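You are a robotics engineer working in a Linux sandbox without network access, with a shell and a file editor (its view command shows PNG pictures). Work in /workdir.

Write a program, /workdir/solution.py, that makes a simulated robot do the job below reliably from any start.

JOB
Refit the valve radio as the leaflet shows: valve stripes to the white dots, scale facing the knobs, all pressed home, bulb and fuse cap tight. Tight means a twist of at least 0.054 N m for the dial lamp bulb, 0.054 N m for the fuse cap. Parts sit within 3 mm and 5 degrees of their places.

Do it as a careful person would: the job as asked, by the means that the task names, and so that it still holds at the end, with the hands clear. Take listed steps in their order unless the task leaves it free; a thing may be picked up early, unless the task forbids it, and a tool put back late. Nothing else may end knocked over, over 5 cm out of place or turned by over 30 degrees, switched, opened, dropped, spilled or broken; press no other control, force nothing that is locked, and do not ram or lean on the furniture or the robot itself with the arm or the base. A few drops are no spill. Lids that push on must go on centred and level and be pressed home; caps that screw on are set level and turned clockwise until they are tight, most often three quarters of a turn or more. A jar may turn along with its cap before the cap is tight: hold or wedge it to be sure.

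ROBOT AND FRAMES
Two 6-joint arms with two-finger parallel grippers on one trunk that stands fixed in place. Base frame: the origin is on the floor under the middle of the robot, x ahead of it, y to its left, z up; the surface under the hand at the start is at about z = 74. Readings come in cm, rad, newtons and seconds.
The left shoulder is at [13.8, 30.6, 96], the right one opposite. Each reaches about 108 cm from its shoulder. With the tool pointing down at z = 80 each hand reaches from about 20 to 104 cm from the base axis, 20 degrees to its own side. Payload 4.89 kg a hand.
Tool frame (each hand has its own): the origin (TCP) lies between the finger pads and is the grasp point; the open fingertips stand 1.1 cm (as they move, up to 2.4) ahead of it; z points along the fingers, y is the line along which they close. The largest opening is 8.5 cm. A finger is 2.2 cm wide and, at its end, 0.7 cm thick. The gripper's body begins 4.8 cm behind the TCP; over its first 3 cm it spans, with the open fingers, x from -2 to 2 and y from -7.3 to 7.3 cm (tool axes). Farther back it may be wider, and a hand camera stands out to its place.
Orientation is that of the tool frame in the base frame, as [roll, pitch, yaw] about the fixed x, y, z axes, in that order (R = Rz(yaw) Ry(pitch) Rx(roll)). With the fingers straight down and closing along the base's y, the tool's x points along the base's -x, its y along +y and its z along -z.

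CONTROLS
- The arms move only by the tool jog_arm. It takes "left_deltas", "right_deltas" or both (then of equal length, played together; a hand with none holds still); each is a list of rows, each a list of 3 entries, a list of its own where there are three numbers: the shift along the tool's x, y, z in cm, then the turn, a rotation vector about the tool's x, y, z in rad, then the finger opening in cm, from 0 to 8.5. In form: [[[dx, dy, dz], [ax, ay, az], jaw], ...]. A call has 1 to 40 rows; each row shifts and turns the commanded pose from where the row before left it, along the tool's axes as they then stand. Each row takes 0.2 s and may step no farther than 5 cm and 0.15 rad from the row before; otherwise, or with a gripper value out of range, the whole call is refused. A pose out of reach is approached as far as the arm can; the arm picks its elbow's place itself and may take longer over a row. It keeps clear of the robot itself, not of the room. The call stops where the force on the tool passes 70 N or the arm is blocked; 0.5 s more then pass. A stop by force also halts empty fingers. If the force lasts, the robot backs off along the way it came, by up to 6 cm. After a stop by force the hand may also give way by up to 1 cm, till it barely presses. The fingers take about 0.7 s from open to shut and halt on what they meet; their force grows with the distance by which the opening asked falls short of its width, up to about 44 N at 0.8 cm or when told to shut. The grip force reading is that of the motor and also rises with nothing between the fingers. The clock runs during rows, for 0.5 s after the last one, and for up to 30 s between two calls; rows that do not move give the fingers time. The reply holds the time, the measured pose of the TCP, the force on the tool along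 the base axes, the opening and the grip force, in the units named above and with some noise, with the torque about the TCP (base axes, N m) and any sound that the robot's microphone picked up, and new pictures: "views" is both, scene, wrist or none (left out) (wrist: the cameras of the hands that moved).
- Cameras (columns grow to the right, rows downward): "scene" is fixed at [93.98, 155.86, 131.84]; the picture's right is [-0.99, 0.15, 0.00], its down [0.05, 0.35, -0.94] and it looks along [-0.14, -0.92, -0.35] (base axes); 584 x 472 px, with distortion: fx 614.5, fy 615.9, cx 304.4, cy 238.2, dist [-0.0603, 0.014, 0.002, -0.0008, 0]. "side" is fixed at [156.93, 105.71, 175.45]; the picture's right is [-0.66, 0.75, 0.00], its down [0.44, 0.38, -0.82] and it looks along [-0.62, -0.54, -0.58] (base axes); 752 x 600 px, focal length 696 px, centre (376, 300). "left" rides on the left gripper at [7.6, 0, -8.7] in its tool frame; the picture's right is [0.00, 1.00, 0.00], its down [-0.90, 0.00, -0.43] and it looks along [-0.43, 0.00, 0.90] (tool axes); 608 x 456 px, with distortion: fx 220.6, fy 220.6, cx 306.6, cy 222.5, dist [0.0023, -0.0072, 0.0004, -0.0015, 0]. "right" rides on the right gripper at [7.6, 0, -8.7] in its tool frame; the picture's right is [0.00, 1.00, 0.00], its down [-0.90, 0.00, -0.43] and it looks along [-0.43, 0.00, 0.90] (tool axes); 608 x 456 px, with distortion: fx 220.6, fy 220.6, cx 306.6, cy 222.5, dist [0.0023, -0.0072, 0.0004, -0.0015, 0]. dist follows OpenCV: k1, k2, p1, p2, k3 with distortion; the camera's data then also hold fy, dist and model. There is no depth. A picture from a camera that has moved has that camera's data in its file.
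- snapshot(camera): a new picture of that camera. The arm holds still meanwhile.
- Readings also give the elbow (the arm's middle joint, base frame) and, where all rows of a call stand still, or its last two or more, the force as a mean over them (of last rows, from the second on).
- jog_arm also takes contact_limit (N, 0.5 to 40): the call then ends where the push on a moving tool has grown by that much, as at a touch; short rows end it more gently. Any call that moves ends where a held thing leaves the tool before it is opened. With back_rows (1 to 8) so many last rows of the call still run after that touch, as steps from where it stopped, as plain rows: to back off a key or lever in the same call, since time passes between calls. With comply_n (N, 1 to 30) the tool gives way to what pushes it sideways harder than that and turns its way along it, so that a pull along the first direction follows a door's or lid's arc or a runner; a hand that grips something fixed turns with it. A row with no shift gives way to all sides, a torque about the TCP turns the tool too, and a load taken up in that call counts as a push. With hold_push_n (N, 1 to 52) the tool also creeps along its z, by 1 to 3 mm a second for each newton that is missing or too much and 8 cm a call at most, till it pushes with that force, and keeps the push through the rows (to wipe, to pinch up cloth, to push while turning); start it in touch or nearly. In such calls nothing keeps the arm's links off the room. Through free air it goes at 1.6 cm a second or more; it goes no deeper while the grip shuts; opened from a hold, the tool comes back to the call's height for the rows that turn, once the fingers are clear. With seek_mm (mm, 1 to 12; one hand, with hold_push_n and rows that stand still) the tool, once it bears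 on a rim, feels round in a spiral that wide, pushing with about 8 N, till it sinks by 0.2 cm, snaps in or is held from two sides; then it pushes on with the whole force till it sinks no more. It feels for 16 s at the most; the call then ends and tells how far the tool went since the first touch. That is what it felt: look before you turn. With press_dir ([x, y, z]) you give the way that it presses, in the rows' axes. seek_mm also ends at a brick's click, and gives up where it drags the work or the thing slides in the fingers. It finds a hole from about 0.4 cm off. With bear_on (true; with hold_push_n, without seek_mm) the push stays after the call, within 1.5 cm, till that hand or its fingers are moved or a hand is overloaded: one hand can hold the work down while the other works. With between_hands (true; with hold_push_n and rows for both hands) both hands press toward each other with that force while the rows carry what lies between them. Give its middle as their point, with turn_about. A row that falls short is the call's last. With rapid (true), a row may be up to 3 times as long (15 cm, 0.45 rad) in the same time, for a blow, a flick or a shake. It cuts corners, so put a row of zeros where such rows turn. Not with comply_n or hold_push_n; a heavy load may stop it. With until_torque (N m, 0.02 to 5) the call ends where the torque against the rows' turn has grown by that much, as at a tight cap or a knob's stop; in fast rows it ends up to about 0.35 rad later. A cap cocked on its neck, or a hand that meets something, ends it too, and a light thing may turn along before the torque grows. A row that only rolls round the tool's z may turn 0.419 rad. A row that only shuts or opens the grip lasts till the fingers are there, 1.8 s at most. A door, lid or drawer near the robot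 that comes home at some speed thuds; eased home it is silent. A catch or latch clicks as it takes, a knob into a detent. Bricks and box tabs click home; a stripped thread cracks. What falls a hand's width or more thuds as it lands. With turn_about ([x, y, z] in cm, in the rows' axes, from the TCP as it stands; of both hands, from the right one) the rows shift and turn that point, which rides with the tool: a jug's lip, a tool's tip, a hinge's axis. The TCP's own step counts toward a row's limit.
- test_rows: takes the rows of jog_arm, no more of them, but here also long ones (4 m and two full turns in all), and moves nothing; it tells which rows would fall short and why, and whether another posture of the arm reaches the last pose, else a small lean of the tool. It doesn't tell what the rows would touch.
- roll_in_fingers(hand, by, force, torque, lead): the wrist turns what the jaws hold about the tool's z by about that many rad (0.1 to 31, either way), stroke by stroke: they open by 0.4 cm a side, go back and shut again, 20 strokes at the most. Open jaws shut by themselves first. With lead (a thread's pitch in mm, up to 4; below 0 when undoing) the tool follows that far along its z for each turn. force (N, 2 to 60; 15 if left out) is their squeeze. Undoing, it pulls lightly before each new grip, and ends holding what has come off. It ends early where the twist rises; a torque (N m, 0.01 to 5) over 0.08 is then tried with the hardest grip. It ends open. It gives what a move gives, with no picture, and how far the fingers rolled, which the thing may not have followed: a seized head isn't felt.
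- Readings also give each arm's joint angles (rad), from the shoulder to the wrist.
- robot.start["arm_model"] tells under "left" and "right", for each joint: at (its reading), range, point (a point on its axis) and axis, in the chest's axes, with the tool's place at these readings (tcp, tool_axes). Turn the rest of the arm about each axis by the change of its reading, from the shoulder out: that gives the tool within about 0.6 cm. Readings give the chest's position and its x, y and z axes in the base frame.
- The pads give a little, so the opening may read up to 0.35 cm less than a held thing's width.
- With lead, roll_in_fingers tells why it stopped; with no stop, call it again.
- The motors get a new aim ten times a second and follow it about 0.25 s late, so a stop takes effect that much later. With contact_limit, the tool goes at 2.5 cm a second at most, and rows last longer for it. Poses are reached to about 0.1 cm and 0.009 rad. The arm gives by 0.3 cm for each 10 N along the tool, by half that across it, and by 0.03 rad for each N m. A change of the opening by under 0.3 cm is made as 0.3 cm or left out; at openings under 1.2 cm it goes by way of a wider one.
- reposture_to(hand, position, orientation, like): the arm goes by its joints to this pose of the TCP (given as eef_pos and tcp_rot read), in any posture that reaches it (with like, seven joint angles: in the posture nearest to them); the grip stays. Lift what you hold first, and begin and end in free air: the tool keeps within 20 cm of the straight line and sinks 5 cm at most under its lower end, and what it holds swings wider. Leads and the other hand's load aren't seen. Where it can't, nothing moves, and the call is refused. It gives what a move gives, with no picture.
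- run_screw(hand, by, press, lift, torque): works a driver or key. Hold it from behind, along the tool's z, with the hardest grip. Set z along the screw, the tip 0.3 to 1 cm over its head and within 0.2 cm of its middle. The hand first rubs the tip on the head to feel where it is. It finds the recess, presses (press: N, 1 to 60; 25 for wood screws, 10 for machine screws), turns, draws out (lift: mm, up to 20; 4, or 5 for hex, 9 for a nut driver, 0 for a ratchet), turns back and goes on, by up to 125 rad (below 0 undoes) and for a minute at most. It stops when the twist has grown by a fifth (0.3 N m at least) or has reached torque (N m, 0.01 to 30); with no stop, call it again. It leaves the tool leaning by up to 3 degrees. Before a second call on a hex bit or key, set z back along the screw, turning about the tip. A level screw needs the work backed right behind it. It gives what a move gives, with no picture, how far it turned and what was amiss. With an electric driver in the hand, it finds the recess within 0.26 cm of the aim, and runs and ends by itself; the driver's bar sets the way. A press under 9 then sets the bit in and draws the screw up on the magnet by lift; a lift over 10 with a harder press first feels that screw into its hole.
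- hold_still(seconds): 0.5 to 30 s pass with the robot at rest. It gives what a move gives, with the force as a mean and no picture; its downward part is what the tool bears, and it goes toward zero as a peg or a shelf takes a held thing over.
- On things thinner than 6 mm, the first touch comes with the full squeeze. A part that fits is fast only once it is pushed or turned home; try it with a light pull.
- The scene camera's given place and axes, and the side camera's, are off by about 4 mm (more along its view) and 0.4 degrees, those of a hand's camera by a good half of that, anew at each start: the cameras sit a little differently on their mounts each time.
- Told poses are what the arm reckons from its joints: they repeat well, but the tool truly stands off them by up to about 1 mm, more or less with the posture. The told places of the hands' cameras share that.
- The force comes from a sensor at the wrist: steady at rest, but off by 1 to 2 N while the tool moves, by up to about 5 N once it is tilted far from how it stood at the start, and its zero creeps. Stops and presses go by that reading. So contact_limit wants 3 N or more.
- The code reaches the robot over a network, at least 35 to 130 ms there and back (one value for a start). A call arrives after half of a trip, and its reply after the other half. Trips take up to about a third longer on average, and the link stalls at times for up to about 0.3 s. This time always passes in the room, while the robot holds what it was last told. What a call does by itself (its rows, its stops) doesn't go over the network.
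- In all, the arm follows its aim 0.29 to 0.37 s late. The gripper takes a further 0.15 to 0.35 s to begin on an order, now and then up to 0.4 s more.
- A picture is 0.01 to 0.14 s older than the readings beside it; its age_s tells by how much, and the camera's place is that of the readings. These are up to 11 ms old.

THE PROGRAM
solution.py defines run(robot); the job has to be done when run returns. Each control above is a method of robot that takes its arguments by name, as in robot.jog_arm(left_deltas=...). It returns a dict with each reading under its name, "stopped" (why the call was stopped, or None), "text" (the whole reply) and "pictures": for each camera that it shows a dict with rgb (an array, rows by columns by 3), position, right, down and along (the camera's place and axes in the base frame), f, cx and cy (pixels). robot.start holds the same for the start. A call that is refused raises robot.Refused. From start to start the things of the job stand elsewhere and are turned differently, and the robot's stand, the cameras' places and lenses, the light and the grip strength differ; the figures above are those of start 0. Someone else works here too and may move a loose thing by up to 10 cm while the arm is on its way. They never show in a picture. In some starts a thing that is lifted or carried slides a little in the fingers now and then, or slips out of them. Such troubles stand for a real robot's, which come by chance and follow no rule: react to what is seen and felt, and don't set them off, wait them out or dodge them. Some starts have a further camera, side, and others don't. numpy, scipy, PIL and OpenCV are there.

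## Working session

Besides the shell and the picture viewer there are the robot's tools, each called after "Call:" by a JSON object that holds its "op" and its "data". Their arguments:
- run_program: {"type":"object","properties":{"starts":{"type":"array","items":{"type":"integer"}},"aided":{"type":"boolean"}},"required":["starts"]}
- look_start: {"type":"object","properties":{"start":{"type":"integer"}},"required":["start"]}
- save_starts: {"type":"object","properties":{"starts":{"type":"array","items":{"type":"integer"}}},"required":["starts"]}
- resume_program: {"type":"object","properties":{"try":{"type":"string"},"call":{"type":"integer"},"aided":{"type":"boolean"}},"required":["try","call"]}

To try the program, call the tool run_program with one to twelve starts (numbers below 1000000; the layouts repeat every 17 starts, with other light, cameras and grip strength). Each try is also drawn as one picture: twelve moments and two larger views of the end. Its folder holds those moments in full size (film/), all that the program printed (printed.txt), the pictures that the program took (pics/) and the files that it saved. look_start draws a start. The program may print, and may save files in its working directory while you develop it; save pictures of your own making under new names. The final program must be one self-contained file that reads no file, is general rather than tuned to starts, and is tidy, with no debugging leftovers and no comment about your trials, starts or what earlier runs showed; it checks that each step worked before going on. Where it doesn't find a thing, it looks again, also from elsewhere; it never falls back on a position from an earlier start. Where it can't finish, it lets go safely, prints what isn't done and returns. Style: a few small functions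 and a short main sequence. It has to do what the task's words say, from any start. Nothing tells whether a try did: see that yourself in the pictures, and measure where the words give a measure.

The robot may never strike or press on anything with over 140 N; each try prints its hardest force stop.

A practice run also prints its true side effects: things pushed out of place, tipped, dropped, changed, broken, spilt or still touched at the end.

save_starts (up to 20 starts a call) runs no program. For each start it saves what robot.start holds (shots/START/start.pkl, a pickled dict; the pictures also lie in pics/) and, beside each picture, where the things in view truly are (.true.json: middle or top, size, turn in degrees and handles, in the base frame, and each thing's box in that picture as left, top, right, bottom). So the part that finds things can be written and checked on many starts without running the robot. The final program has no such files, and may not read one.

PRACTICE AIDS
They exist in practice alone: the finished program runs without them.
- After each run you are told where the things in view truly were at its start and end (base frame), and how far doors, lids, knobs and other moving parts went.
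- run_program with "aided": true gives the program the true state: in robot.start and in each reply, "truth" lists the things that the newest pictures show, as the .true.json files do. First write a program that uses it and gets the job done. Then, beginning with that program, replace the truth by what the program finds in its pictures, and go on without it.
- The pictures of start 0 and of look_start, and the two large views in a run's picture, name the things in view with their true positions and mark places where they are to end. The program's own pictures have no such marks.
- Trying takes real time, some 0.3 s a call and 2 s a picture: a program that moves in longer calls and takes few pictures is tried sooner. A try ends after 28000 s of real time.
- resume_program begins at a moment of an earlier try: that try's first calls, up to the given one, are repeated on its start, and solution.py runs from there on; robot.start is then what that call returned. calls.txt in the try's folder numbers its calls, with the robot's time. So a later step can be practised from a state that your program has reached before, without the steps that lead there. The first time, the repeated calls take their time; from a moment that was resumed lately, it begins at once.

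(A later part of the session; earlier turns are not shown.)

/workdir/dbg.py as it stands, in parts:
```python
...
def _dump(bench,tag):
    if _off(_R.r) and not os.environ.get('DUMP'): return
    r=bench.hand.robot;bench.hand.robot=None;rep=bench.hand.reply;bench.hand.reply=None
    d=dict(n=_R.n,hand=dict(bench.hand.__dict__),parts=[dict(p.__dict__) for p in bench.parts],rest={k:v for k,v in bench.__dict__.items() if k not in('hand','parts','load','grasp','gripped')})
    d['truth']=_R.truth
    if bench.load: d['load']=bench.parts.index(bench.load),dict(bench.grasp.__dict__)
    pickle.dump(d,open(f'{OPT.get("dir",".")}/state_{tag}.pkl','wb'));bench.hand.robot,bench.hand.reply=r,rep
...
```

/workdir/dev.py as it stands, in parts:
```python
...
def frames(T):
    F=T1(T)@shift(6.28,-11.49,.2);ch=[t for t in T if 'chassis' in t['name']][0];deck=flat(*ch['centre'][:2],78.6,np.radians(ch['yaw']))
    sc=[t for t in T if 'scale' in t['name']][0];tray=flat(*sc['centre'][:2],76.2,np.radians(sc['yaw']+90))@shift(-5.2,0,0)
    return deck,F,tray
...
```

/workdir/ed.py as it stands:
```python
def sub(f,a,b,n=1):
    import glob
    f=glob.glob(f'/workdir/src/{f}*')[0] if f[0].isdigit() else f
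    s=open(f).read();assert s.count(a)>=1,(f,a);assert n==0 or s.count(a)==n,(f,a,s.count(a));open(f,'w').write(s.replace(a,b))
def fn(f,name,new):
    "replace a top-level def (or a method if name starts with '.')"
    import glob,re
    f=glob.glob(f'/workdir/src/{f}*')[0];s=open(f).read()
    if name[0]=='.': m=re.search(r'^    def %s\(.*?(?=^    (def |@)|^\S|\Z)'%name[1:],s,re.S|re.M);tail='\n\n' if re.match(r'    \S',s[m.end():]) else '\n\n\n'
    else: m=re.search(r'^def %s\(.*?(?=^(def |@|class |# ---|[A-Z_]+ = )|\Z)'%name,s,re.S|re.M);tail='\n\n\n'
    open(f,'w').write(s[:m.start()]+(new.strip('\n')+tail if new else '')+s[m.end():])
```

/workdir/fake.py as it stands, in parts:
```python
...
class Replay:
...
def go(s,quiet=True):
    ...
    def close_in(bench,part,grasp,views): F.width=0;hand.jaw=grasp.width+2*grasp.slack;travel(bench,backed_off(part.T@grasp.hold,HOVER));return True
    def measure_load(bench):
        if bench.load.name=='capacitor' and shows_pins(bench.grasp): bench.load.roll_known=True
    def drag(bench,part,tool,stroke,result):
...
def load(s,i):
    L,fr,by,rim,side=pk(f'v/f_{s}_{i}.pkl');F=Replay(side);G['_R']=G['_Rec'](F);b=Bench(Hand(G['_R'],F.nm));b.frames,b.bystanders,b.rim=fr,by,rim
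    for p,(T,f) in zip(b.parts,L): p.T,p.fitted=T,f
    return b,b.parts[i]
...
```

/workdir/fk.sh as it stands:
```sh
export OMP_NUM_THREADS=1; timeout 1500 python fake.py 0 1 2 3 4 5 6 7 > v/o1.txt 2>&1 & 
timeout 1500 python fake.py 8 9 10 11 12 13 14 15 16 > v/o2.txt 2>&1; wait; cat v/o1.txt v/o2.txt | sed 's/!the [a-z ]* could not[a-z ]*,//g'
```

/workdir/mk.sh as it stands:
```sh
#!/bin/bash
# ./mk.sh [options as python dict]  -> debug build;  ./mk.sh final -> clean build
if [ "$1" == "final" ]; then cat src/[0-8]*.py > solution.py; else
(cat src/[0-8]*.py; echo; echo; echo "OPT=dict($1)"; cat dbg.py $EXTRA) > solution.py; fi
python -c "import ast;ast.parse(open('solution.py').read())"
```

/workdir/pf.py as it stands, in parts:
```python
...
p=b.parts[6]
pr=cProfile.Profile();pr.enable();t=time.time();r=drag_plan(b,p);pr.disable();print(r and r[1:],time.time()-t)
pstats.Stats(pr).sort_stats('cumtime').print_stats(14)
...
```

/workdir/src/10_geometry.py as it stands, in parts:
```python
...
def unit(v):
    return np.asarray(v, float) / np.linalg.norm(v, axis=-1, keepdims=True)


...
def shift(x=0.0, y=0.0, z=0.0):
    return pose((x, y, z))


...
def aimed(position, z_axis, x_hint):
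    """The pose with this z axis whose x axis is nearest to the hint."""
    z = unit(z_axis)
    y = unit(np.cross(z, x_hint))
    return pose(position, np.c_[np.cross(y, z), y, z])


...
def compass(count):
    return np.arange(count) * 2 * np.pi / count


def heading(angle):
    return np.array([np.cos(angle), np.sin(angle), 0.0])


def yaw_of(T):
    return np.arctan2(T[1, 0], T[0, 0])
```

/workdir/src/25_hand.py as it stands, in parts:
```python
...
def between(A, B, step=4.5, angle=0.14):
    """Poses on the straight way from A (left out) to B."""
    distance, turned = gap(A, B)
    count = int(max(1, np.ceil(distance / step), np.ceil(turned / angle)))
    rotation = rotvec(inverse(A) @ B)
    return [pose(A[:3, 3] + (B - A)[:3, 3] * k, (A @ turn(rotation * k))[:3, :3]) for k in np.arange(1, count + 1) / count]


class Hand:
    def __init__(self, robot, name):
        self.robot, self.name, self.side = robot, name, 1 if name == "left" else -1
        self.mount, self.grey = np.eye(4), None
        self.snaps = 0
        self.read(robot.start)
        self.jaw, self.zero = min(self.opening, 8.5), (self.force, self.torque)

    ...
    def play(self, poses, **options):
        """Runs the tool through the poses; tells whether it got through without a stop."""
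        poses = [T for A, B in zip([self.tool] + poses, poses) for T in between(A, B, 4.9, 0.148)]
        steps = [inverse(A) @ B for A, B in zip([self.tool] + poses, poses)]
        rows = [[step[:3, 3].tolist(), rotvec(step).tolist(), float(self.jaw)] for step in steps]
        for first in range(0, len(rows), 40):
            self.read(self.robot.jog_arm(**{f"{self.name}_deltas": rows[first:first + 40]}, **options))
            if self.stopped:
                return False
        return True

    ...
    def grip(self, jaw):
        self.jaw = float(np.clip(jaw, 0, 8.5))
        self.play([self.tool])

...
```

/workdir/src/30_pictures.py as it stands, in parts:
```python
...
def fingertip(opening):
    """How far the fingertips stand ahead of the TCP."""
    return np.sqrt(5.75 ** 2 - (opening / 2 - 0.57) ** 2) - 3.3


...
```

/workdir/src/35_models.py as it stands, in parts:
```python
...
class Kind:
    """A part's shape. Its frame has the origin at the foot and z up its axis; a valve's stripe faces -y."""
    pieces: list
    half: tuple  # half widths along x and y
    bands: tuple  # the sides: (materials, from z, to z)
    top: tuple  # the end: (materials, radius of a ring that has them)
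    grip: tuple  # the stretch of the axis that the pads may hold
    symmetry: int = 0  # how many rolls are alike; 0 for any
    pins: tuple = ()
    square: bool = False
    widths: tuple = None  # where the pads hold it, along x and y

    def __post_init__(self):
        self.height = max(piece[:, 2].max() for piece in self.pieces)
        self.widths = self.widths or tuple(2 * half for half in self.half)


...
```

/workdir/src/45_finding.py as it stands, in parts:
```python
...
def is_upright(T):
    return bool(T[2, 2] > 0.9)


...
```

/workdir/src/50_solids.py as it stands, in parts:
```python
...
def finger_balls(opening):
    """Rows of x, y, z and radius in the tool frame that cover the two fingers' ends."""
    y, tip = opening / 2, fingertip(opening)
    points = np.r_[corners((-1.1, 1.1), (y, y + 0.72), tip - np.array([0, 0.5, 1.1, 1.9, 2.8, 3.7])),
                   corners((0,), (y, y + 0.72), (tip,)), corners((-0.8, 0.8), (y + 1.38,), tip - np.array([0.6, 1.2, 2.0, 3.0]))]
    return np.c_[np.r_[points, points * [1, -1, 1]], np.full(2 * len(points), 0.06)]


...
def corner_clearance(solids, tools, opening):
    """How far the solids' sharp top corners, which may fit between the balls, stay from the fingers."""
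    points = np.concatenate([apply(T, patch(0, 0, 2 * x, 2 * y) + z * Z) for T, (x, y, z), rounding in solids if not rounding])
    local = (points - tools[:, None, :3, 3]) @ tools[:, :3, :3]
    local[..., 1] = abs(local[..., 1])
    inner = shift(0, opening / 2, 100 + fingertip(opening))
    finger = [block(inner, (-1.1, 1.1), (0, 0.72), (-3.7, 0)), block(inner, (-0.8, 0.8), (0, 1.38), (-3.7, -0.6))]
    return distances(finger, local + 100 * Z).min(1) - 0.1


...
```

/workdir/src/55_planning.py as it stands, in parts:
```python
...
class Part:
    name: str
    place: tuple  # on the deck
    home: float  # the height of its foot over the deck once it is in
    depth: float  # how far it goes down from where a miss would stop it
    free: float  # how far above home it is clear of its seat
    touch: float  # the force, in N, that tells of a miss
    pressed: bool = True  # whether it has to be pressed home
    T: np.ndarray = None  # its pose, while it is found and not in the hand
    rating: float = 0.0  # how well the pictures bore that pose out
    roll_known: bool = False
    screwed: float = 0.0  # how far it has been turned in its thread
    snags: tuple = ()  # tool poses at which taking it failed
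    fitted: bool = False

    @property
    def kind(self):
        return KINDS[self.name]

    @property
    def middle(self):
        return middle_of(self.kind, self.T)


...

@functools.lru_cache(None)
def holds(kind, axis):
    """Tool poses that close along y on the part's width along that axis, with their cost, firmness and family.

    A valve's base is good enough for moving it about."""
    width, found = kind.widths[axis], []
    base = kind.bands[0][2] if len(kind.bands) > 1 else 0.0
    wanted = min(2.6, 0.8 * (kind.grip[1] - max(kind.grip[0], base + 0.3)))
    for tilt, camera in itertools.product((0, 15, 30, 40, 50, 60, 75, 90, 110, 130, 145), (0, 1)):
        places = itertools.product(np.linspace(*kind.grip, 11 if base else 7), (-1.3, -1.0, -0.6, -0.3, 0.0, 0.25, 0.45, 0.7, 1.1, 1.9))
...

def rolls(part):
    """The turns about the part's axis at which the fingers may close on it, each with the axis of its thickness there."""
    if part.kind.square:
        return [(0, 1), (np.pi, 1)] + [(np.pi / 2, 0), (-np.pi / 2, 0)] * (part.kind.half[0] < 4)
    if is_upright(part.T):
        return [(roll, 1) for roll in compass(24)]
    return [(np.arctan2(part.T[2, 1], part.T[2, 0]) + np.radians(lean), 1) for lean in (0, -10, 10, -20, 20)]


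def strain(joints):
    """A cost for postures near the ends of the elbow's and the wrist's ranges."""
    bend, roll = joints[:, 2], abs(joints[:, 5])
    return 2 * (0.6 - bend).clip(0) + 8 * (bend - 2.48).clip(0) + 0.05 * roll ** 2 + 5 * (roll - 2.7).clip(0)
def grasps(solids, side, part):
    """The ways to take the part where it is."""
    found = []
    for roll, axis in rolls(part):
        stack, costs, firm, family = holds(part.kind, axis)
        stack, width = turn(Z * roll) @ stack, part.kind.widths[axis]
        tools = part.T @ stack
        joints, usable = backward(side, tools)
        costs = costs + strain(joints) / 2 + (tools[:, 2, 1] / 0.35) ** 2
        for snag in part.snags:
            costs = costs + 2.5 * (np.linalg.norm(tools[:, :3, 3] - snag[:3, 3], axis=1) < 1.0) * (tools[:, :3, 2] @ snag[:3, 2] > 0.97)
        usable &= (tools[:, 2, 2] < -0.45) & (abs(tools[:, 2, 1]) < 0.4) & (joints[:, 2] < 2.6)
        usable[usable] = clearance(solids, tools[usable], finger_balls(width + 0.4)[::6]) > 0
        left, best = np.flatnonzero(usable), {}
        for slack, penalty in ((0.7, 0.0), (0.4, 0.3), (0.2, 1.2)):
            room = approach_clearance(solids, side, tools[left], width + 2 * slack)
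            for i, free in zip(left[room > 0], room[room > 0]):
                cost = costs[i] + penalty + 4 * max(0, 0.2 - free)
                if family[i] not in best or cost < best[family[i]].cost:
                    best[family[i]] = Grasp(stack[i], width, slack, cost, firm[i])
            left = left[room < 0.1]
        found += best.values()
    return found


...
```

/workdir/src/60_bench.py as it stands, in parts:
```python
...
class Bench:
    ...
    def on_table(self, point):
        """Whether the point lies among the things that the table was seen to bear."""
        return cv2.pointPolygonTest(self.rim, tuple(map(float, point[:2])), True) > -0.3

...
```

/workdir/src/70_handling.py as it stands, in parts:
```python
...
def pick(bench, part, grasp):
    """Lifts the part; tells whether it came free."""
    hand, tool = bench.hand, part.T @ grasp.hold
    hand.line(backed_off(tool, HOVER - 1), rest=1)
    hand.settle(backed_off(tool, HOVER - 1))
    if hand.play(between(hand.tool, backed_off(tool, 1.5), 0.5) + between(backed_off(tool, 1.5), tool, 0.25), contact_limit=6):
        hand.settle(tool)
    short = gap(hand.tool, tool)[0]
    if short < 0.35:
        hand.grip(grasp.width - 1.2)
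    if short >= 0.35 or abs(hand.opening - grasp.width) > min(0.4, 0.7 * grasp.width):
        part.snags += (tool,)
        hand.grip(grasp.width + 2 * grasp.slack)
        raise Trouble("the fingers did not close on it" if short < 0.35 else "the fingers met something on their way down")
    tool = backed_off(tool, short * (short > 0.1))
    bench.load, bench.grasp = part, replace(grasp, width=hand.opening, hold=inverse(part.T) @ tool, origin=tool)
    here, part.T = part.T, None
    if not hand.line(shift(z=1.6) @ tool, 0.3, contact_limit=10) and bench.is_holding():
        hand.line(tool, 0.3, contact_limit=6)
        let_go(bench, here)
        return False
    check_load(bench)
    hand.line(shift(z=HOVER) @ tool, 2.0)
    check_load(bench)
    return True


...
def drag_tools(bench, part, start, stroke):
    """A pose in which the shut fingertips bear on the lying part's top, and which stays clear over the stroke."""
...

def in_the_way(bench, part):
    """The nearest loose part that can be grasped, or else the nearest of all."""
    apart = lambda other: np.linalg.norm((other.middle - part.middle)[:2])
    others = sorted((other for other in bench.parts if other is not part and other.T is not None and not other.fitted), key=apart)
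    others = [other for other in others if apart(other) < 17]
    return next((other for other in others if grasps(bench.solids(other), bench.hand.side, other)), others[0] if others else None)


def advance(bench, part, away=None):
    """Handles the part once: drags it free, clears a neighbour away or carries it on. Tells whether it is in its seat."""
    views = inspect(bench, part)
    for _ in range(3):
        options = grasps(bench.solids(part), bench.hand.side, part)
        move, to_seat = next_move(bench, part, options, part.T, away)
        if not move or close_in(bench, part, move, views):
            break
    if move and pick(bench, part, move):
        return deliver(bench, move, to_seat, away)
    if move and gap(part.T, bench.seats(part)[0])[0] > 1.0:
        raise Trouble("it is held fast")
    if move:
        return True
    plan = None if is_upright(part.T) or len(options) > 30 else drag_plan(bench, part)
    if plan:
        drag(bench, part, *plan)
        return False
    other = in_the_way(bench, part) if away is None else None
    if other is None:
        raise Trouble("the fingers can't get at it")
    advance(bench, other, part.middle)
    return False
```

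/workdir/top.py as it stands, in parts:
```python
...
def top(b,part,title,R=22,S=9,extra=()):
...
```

```bash
cd /workdir && cat /tmp/bash_jobs.1000/51025d529973/stdout | grep -v UNREACH; cat > tf.py <<'E'
from fake import *
from top import top
ims=[]
for f in sorted(glob.glob('v/f_*')):
    s,i=map(int,f[4:-4].split('_'));b,p=load(s,i);ims.append(top(b,p,f'{s} {i} {p.name}'))
while len(ims)%4: ims.append(ims[0]*0)
cv2.imwrite('v/a.png',np.vstack([np.hstack(ims[k:k+4]) for k in range(0,len(ims),4)]))
E
python tf.py
```

```text
0 aer:40 coi:drag7,drag10,drag2,90,40 coi:out60,out0,out0,out0,out0,out0,FAIL cap:90,50,15 bul:60,s1.5 det:30,0 rec:drag2,drag1,drag3,90,30,0 mix:drag5,drag1,110,60,0 amp:60,0 plu:drag2,75,30 fus:0,s2.6 t883 cpu89
1 aer:30 coi:drag1,drag1,drag1,drag1,drag1,drag1,FAIL coi:90,60 cap:90,50,0 bul:plu90,90,60,s1.5 out:50,0 rec:mix30,drag5,drag2,drag1,110,50,0 amp:90,50,0 plu:40 fus:0,s2.6 t744 cpu49
2 aer:30 coi:90,50 cap:rec15,drag3,mix90,!an't get at it,!an't get at it,FAIL bul:90,60,s1.5 det:60,0 out:30,0 mix:50,0 amp:30,0 plu:30 fus:0,s2.6 t595 cpu40
3 aer:40 coi:15 coi:rec110,!an't get at it,!an't get at it,FAIL cap:60,0 bul:90,60,s1.5 det:90,50,0 out:60,0 rec:50,0 mix:90,60,0 amp:110,60,0 plu:drag1,drag3,90,60 fus:0,s2.6 t656 cpu97
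4 aer:30 coi:drag2,drag2,drag2,drag2,drag2,drag2,FAIL coi:50,0 cap:60,0 bul:drag2,drag2,drag2,drag2,drag2,drag2,FAIL out:drag3,110,60,0 rec:drag1,110,60,0 mix:drag5,drag2,drag1,90,60,0 amp:60,0 plu:30,0 fus:0,s2.6 t792 cpu78
5 aer:!an't get at it,!an't get at it,FAIL sca:15 coi:!an't get at it,!an't get at it,FAIL coi:75,30 cap:90,60,15 bul:scr0,75,60,s1.5 det:90,75,30,15 out:110,60,0 rec:mix90,!an't get at it,!an't get at it,FAIL mix:50,0 amp:drag2,75,50,15 scr:15 plu:!an't get at it,!an't get at it,FAIL fus:0,s2.0 kno:15 t670 cpu140
6 aer:30 coi:cap90,coi90,drag10,!an't get at it,!an't get at it,FAIL coi:50 cap:50,0 bul:90,60,s1.5 det:75,50,0 out:15 rec:!an't get at it,!an't get at it,FAIL mix:drag2,drag2,90,60,0 amp:110,60,0 plu:drag3,drag2,90,50 fus:0,s2.6 t646 cpu64
7 aer:30 coi:drag2,drag2,drag2,drag2,drag2,drag2,FAIL coi:rec90,!an't get at it,!an't get at it,FAIL cap:60,0 bul:90,60,s1.5 det:90,60,0 out:90,60,0 rec:60,0 mix:30,0 amp:!an't get at it,!an't get at it,FAIL plu:!an't get at it,!an't get at it,FAIL fus:0,s2.6 t663 cpu73
8 aer:30 coi:40 coi:90,50 cap:110,60,0 bul:90,60,s1.5 out:90,50,0 rec:50,0 mix:drag10,drag10,30,0 amp:110,60,0 plu:90,60 fus:0,s2.6 t672 cpu62
9 aer:rec15,amp15,rec15,rec15,rec15,rec15,FAIL sca:15 coi:drag2,drag2,drag2,drag2,drag2,drag2,FAIL coi:det90,cap90,75,60 cap:60,15 bul:90,60,s1.1 det:60,15 out:rec15,rec15,rec15,rec15,rec15,rec15,FAIL mix:!an't get at it,!an't get at it,FAIL scr:15 plu:90,40,15 fus:0,s2.0 kno:15 t1039 cpu147
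10 aer:40 coi:mix50,bul90,mix0,mix0,mix0,mix0,FAIL coi:90,60 cap:out15,drag3,amp90,drag10,!an't get at it,!an't get at it,FAIL bul:60,s1.5 det:drag1,drag7,145,75,50,0 rec:drag2,drag1,90,60,0 amp:60,0 plu:30 fus:0,s2.6 t842 cpu116
11 aer:30 coi:drag7,110,60,0 coi:drag2,drag2,drag2,drag2,drag2,drag2,FAIL cap:60,0 bul:90,60,s1.5 det:75,30,0 out:75,60,0 rec:mix75,!an't get at it,!an't get at it,FAIL mix:30,0 amp:drag2,110,60,0 plu:90,60 fus:0,s2.6 t794 cpu76
12 aer:30 coi:90,50 coi:90,60 cap:40,0 bul:90,60,s1.5 out:rec110,!an't get at it,!an't get at it,FAIL rec:60,0 mix:110,50,0 amp:60,0 fus:0,s2.6 t578 cpu40
13 aer:30 coi:drag7,90,30 coi:30 cap:60,0 bul:90,60,s1.5 det:rec15,amp75,drag3,drag2,drag1,90,0 out:drag10,90,30,0 mix:!an't get at it,!an't get at it,FAIL amp:50,0 plu:90,50 fus:0,s2.6 t689 cpu57
14 aer:30 coi:30 coi:drag1,60 cap:50,0 bul:90,60,s1.5 det:30,0 out:drag10,drag10,110,60,0 rec:75,60,0 mix:drag2,75,60,0 amp:drag5,drag2,30,0 plu:drag2,90,60 fus:0,s2.6 t685 cpu57
15 aer:30 coi:drag2,drag2,drag1,drag1,drag1,drag1,FAIL coi:90,60 cap:rec110,amp0,!an't get at it,!an't get at it,FAIL bul:det90,60,s1.5 det:60,0 out:90,60,0 rec:60,0 plu:90,60 fus:0,s2.6 t647 cpu105
16 aer:30 coi:90,50 coi:90,60 cap:drag2,90,60,0 bul:90,60,s1.5 det:40,0 out:110,60,0 rec:110,60,0 mix:30,0 amp:!an't get at it,!an't get at it,FAIL plu:90,60 fus:0,s2.6 t666 cpu50
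```

View /workdir/v/a.png

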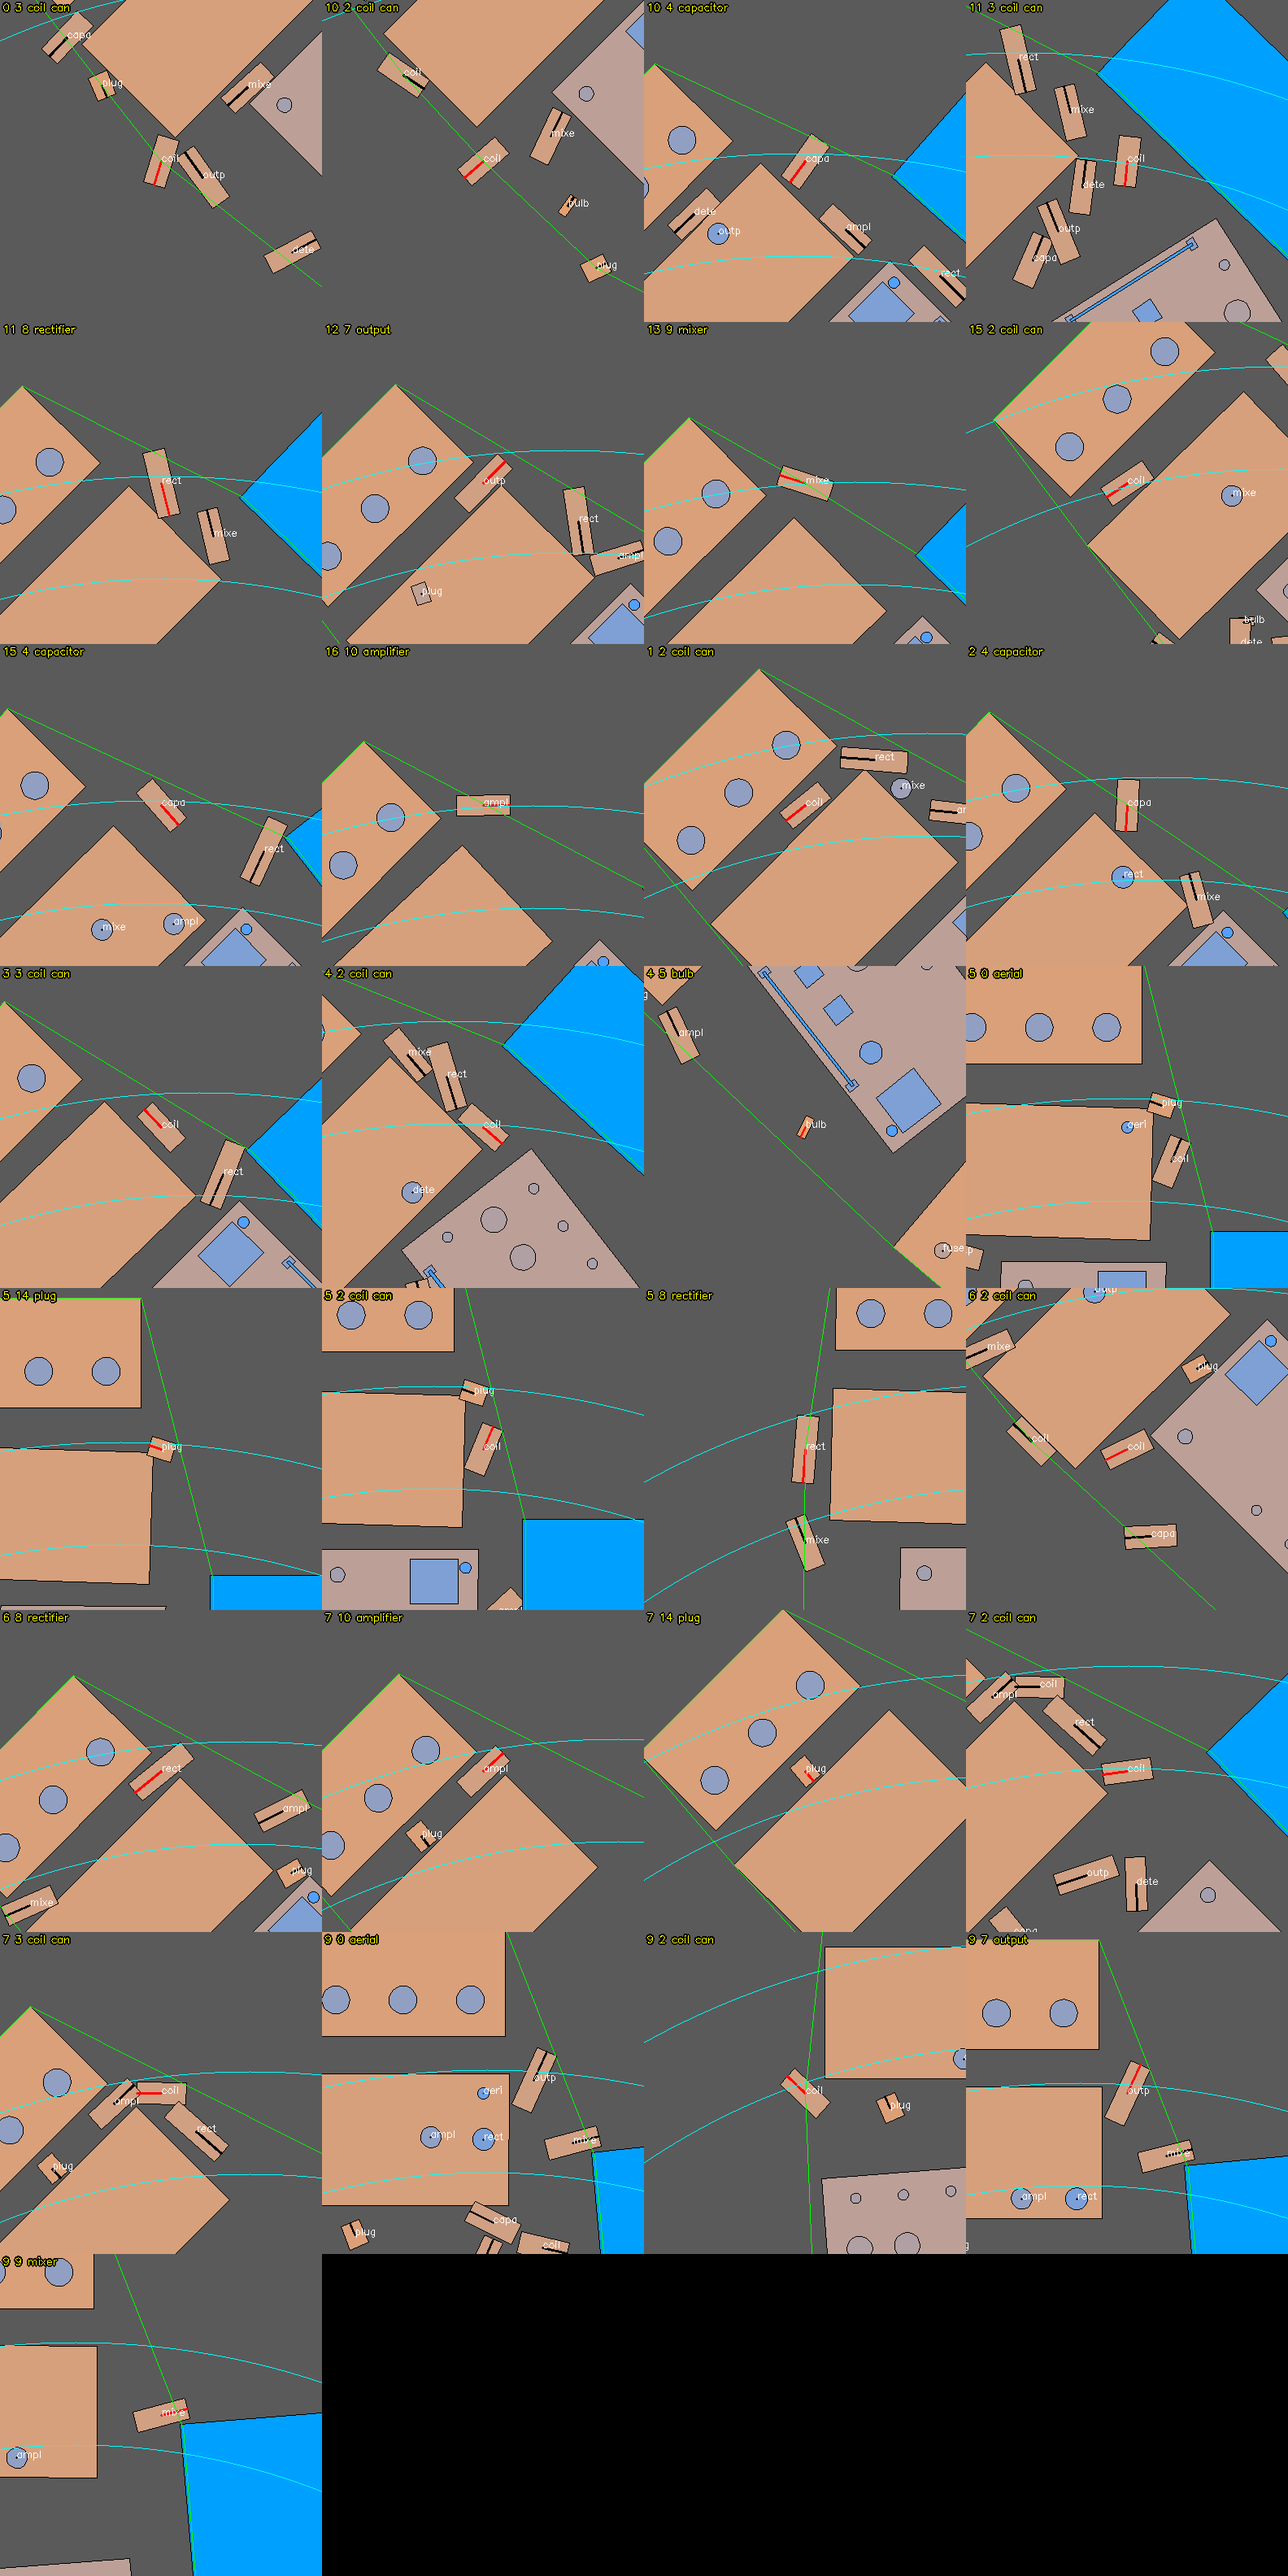

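```bash
cd /workdir && python - <<'E'
from ed import *
sub('50','opening / 2, 100 + fingertip','opening / 2, 400 + fingertip')
sub('50','local + 100 * Z','local + 400 * Z')
E
rm -f v/f_*; time bash fk.sh | grep -v UNREACH; python tf.py
```

```text
0 aer:30 coi:drag7,drag10,drag2,90,40 coi:50 cap:90,40,0 bul:60,s1.5 det:30,0 out:50,0 rec:drag2,110,40,0 mix:drag5,drag1,90,40,0 amp:60,0 plu:drag2,75,40 fus:0,s2.6 t690 cpu60
1 aer:30 coi:drag1,drag1,drag1,drag1,drag1,drag1,FAIL coi:75,40 cap:30,0 bul:90,60,s1.5 out:50,0 rec:mix30,drag3,drag1,drag2,90,30,0 amp:60,0 plu:50 fus:0,s2.6 t696 cpu40
2 aer:30 coi:40 cap:drag2,110,30,0 bul:90,60,s1.5 det:60,0 out:30,0 rec:15 mix:drag3,75,30,0 amp:30,0 plu:30 fus:0,s2.6 t597 cpu40
3 aer:40 coi:15 coi:60,0 cap:40,0 bul:60,s1.5 det:90,50,0 out:60,0 rec:110,60,0 mix:60,0 amp:50,0 plu:drag1,drag3,50 fus:0,s2.6 t607 cpu61
4 aer:30 coi:90,50 coi:50 cap:40,0 bul:90,60,s1.5 out:drag3,110,30,0 rec:110,60,0 mix:drag2,130,30,0 amp:50,0 plu:30 fus:0,s2.6 t643 cpu50
5 aer:40 sca:15 coi:60 coi:75,30 cap:50,15 bul:scr0,75,60,s1.5 det:60,15 out:90,50,15 rec:130,30,0 mix:60,15 amp:drag2,75,60,15 scr:15 plu:!an't get at it,!an't get at it,FAIL fus:0,s2.0 kno:15 t659 cpu81
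6 aer:30 coi:50 coi:90,50 cap:50,0 bul:60,s1.5 det:60,0 out:15 rec:drag2,130,40,0 mix:drag2,145,50,0 amp:145,50,0 plu:drag10,drag3,drag2,90,50 fus:0,s2.6 t672 cpu53
7 aer:30 coi:130,60 coi:rec130,!an't get at it,!an't get at it,FAIL cap:50,0 bul:90,60,s1.5 det:60,0 out:30,0 rec:60,0 mix:30,0 amp:drag1,drag5,50,0 plu:130,40 fus:0,s2.6 t666 cpu42
8 aer:30 coi:40 coi:60,0 cap:110,50,0 bul:60,s1.5 out:60,0 rec:50,0 mix:drag10,60,50,0 amp:110,30,0 plu:50 fus:0,s2.6 t615 cpu49
9 aer:40 sca:15 coi:60 coi:50 cap:drag2,75,30,15 bul:90,60,s1.1 det:60,15 out:60,15 rec:15 mix:50,15 amp:15 scr:15 plu:60,15 fus:0,s2.0 kno:15 t573 cpu61
10 aer:30 coi:40 coi:90,50 cap:130,30,0 bul:60,s1.5 det:drag10,drag1,drag7,145,50,0 out:15 rec:110,40,0 mix:30,0 amp:drag3,90,50,0 plu:30 fus:0,s2.6 t669 cpu56
11 aer:30 coi:drag7,110,50 coi:110,60 cap:60,0 bul:90,60,s1.5 det:75,50,0 out:110,40,0 rec:130,40,0 mix:60,0 amp:drag2,110,60,0 plu:75,50 fus:0,s2.6 t731 cpu55
12 aer:30 coi:60 coi:90,40 cap:40,0 bul:60,s1.5 out:drag1,60,50,0 rec:110,30,0 mix:60,0 amp:50,0 fus:0,s2.6 t591 cpu41
13 aer:30 coi:drag7,90,30 coi:30 cap:50,0 bul:60,s1.5 det:drag2,drag2,drag2,60,0 out:drag10,50,0 rec:15 mix:drag2,drag5,75,50,0 amp:60,0 plu:50 fus:0,s2.6 t639 cpu38
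14 aer:30 coi:30 coi:drag1,50 cap:30,0 bul:60,s1.5 det:30,0 out:drag10,drag10,75,50,0 rec:60,0 mix:60,0 amp:drag5,drag2,30,0 plu:drag2,90,30 fus:0,s2.6 t613 cpu38
15 aer:30 coi:110,40 coi:30 cap:drag2,110,40,0 bul:det60,60,s1.5 out:60,0 rec:110,40,0 plu:90,40 fus:0,s2.6 t587 cpu39
16 aer:30 coi:60 coi:90,50 cap:110,50,0 bul:60,s1.5 det:40,0 out:50,0 rec:110,40,0 mix:30,0 amp:!an't get at it,!an't get at it,FAIL plu:50 fus:0,s2.6 t571 cpu37
real	7m10.775s
user	14m1.385s
sys	0m1.645s
```

View /workdir/v/a.png

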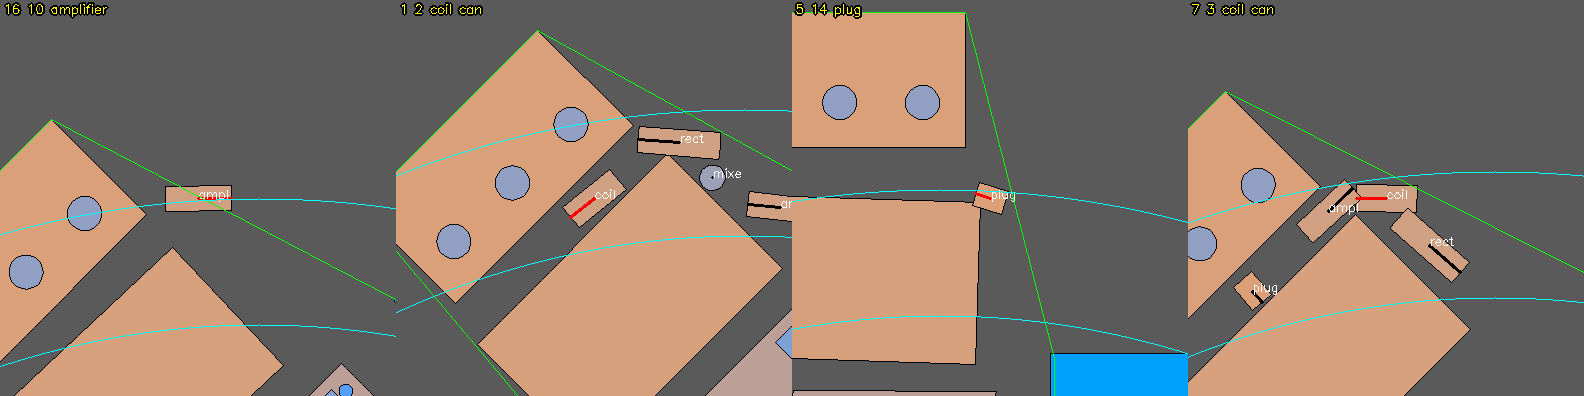

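```bash
cd /workdir && cat > e3.py <<'E'
from ed import *
sub('35','''    widths: tuple = None  # where the pads hold it, along x and y''','''    widths: tuple = None  # where the pads hold it, along x, y and z''')
sub('35','''self.widths or tuple(2 * half for half in self.half)''','''(*(self.widths or 2 * np.array(self.half)), self.height)''')
sub('25','float(self.jaw)] for step','min(float(self.jaw), 8.5)] for step')
sub('25','self.jaw = float(np.clip(jaw, 0, 8.5))','self.jaw = max(jaw, 0.0)')
sub('25','min(self.opening, 8.5), (self.force','self.opening, (self.force')
sub('55','''def rolls(part):''','''@functools.lru_cache(None)
def end_holds(kind):
    """The same for pinching the part from end to end, which is only good for laying it down elsewhere."""
    found = [(aimed(Z * kind.height / 2, -X, Y * camera) @ shift(side, 0, depth - fingertip(kind.height)), 4 - depth + abs(side), False, camera)
             for camera, side, depth in itertools.product((1, -1), (0, 0.4, -0.4), (0.3, 0.6, 0.9))]
    return [np.array(column) for column in zip(*found)]


def rolls(part):''')
fn('55','rolls','''
def rolls(part):
    """The turns about the part's axis at which the fingers may close on it, each with the axis along which they close."""
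    kind, up = part.kind, np.arctan2(part.T[2, 1], part.T[2, 0])
    if kind.square:
        found = [(0, 1), (np.pi, 1)] + [(np.pi / 2, 0), (-np.pi / 2, 0)] * (kind.half[0] < 4)
    else:
        found = [(roll, 1) for roll in (compass(24) if is_upright(part.T) else up + np.radians((0, -10, 10, -20, 20)))]
    if kind.pins and kind.height < 7.5 and not is_upright(part.T):
        found += [(up + lean, 2) for lean in np.radians((0, -15, 15, -30, 30, -42, 42, -54, 54))]
    return found
''')
sub('55','= holds(part.kind, axis)','= holds(part.kind, axis) if axis < 2 else end_holds(part.kind)')
sub('55','finger_balls(width + 0.4)[::6]) > 0','finger_balls(width)[::6]) > 0')
sub('55','''    fitted: bool = False
''','''    cleared: tuple = ()  # the parts that were moved out of its way
    fitted: bool = False
''')
sub('70','min(0.4, 0.7 * grasp.width)','min(0.5, 0.7 * grasp.width)')
sub('70','''        measure_load(bench)
        goal =''','''        if feel[0]:
            measure_load(bench)
        goal =''')
fn('70','drag_plan','''
def drag_ways(bench, part):
    """Lists of one or two straight legs, along and across the part or the rack, the shortest first."""
    own = np.arctan2(part.T[1, 2], part.T[0, 2])
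    askew = (yaw_of(bench.frames["rack"]) - own + np.pi / 4) % (np.pi / 2) - np.pi / 4
    yaws = [own] + [own + askew] * int(abs(askew) > 0.03 and (part.kind.square or abs(askew) < 0.3))
    yaws += [yaw + np.pi / 2 for yaw in yaws] * part.kind.square
    both_ways = lambda *lengths: [0] + [sign * length for length in lengths for sign in (1, -1)]
    steps = itertools.product(both_ways(0.8, 1.5, 2.5, 4), both_ways(1.5, 3, 5, 7, 10, 13, 16, 19, 22, 25))
    for (a, b), yaw in itertools.product(sorted(steps, key=lambda step: 2.5 * abs(step[0]) + abs(step[1]))[1:], yaws):
        across, along = a * heading(yaw + np.pi / 2), b * heading(yaw)
        yield from [[across, along], [along, across]] if a and b else [[across + along]]


def drag_plan(bench, part):
    """The tool's pose, its stroke and the part's shift for the first leg of the shortest drag after which it can be grasped."""
    solids = bench.solids(part)
    gearing = lambda leg: 1 if part.kind.square or abs(unit(leg) @ part.T[:3, 2]) > 0.5 else 2
    has_room = functools.cache(lambda *offset: bench.has_room(part, shift(*offset) @ part.T, 0.3))
    is_free = functools.cache(lambda *offset: any(grasp.slack > 0.3 for grasp in grasps(solids, bench.hand.side, replace(part, T=shift(*offset) @ part.T))))
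    for legs in drag_ways(bench, part):
        stops = np.cumsum([0 * Z] + legs, 0)
        way = [T[:3, 3].round(1) for A, B in zip(stops, stops[1:]) for T in between(shift(*A), shift(*B), 1.5)]
        if bench.on_table(part.middle + stops[-1]) and all(has_room(*offset) for offset in way) and is_free(*way[-1]):
            strokes = [leg * gearing(leg) * min(1, (10 if gearing(leg) == 1 else 1.6) / np.linalg.norm(leg)) for leg in legs]
            tools = [drag_tools(bench, part, shift(*stop) @ part.T, stroke) for stop, stroke in zip(stops, strokes)]
            if all(tool is not None for tool in tools):
                return tools[0], strokes[0], strokes[0] / gearing(legs[0])
    return None
''')
fn('70','in_the_way','''
def in_the_way(bench, part):
    """Of the loose parts round it that were not moved for it yet, the nearest that can be grasped, or else the nearest of all."""
    apart = lambda other: np.linalg.norm((other.middle - part.middle)[:2])
    others = [other for other in bench.parts if other.T is not None and not other.fitted and other not in (part, *part.cleared)]
    others = sorted((other for other in others if apart(other) < 25), key=apart)
    return next((other for other in others if grasps(bench.solids(other), bench.hand.side, other)), others[0] if others else None)
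''')
sub('70','''    advance(bench, other, part.middle)
''','''    before = other.middle
    advance(bench, other, part.middle)
    part.cleared += (other,) * int(np.linalg.norm(other.middle - before) > 10.5)
''')
sub('dbg.py',"parts=[dict(p.__dict__) for p in bench.parts]","parts=[dict(p.__dict__,cleared=()) for p in bench.parts]")
E
python e3.py; ./mk.sh "upto=19"; rm -f v/f_*; time bash fk.sh | grep -v UNREACH; python tf.py
```

```text
0 aer:30 coi:90,30 coi:50 cap:90,50,0 bul:60,s1.5 det:30,0 out:50,0 rec:drag2,110,40,0 mix:90,50,0 amp:60,0 plu:90,50 fus:0,s2.6 t654 cpu61
1 aer:30 coi:90,50 coi:75,40 cap:30,0 bul:90,60,s1.5 out:50,0 rec:mix30,drag3,drag1,drag2,90,30,0 amp:60,0 plu:50 fus:0,s2.6 t645 cpu48
2 aer:30 coi:40 cap:drag2,110,30,0 bul:90,60,s1.5 det:60,0 out:30,0 rec:15 mix:drag2,90,30,0 amp:30,0 plu:30 fus:0,s2.6 t602 cpu77
3 aer:40 coi:15 coi:60,0 cap:40,0 bul:60,s1.5 det:90,60,0 out:60,0 rec:110,60,0 mix:60,0 amp:50,0 plu:drag2,60 fus:0,s2.6 t609 cpu76
4 aer:30 coi:90,50 coi:50 cap:40,0 bul:90,60,s1.5 out:drag3,110,30,0 rec:110,60,0 mix:drag1,130,30,0 amp:50,0 plu:30 fus:0,s2.6 t642 cpu58
5 aer:40 sca:15 coi:60 coi:75,30 cap:50,15 bul:scr0,75,60,s1.5 det:60,15 out:90,50,15 rec:130,30,0 mix:60,15 amp:drag2,75,60,15 scr:15 plu:!an't get at it,!an't get at it,FAIL fus:0,s2.0 kno:15 t659 cpu105
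6 aer:30 coi:50 coi:90,50 cap:50,0 bul:60,s1.5 det:60,0 out:15 rec:drag2,130,40,0 mix:drag1,90,50,0 amp:145,50,0 plu:drag10,drag5,90,30 fus:0,s2.6 t661 cpu63
7 aer:30 coi:130,60 coi:drag3,90,50 cap:50,0 bul:90,60,s1.5 det:60,0 out:30,0 rec:130,60,15 mix:30,0 amp:90,30,0 plu:130,40 fus:0,s2.6 t720 cpu52
8 aer:30 coi:40 coi:60,0 cap:110,50,0 bul:60,s1.5 out:60,0 rec:50,0 mix:90,30,0 amp:110,30,0 plu:50 fus:0,s2.6 t600 cpu55
9 aer:40 sca:15 coi:60 coi:50 cap:drag2,75,30,15 bul:90,60,s1.1 det:60,15 out:60,15 rec:15 mix:50,15 amp:15 scr:15 plu:60,15 fus:0,s2.0 kno:15 t573 cpu80
10 aer:30 coi:40 coi:90,50 cap:130,30,0 bul:60,s1.5 det:drag7,drag2,90,50,0 out:15 rec:110,40,0 mix:30,0 amp:90,30,0 plu:30 fus:0,s2.6 t660 cpu68
11 aer:30 coi:90,50 coi:110,60 cap:60,0 bul:90,60,s1.5 det:75,50,0 out:110,40,0 rec:130,40,0 mix:60,0 amp:90,30,0 plu:75,50 fus:0,s2.6 t715 cpu72
12 aer:30 coi:60 coi:90,40 cap:40,0 bul:60,s1.5 out:drag1,60,50,0 rec:110,30,0 mix:60,0 amp:50,0 fus:0,s2.6 t591 cpu48
13 aer:30 coi:90,30 coi:30 cap:50,0 bul:60,s1.5 det:drag2,drag2,drag2,60,0 out:drag10,50,0 rec:15 mix:90,40,0 amp:60,0 plu:50 fus:0,s2.6 t621 cpu40
14 aer:30 coi:30 coi:90,30 cap:30,0 bul:60,s1.5 det:30,0 out:drag10,drag10,75,50,0 rec:60,0 mix:60,0 amp:90,30,0 plu:!ay for the arm,!ay for the arm,FAIL fus:0,s2.6 t594 cpu52
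15 aer:30 coi:90,40 coi:30 cap:drag2,110,40,0 bul:det60,60,s1.5 out:60,0 rec:110,40,0 plu:90,40 fus:0,s2.6 t586 cpu45
16 aer:30 coi:60 coi:90,50 cap:90,50,0 bul:60,s1.5 det:40,0 out:50,0 rec:110,40,0 mix:30,0 amp:90,50,0 plu:50 fus:0,s2.6 t636 cpu53
real	9m9.487s
user	17m34.507s
sys	0m1.990s
```

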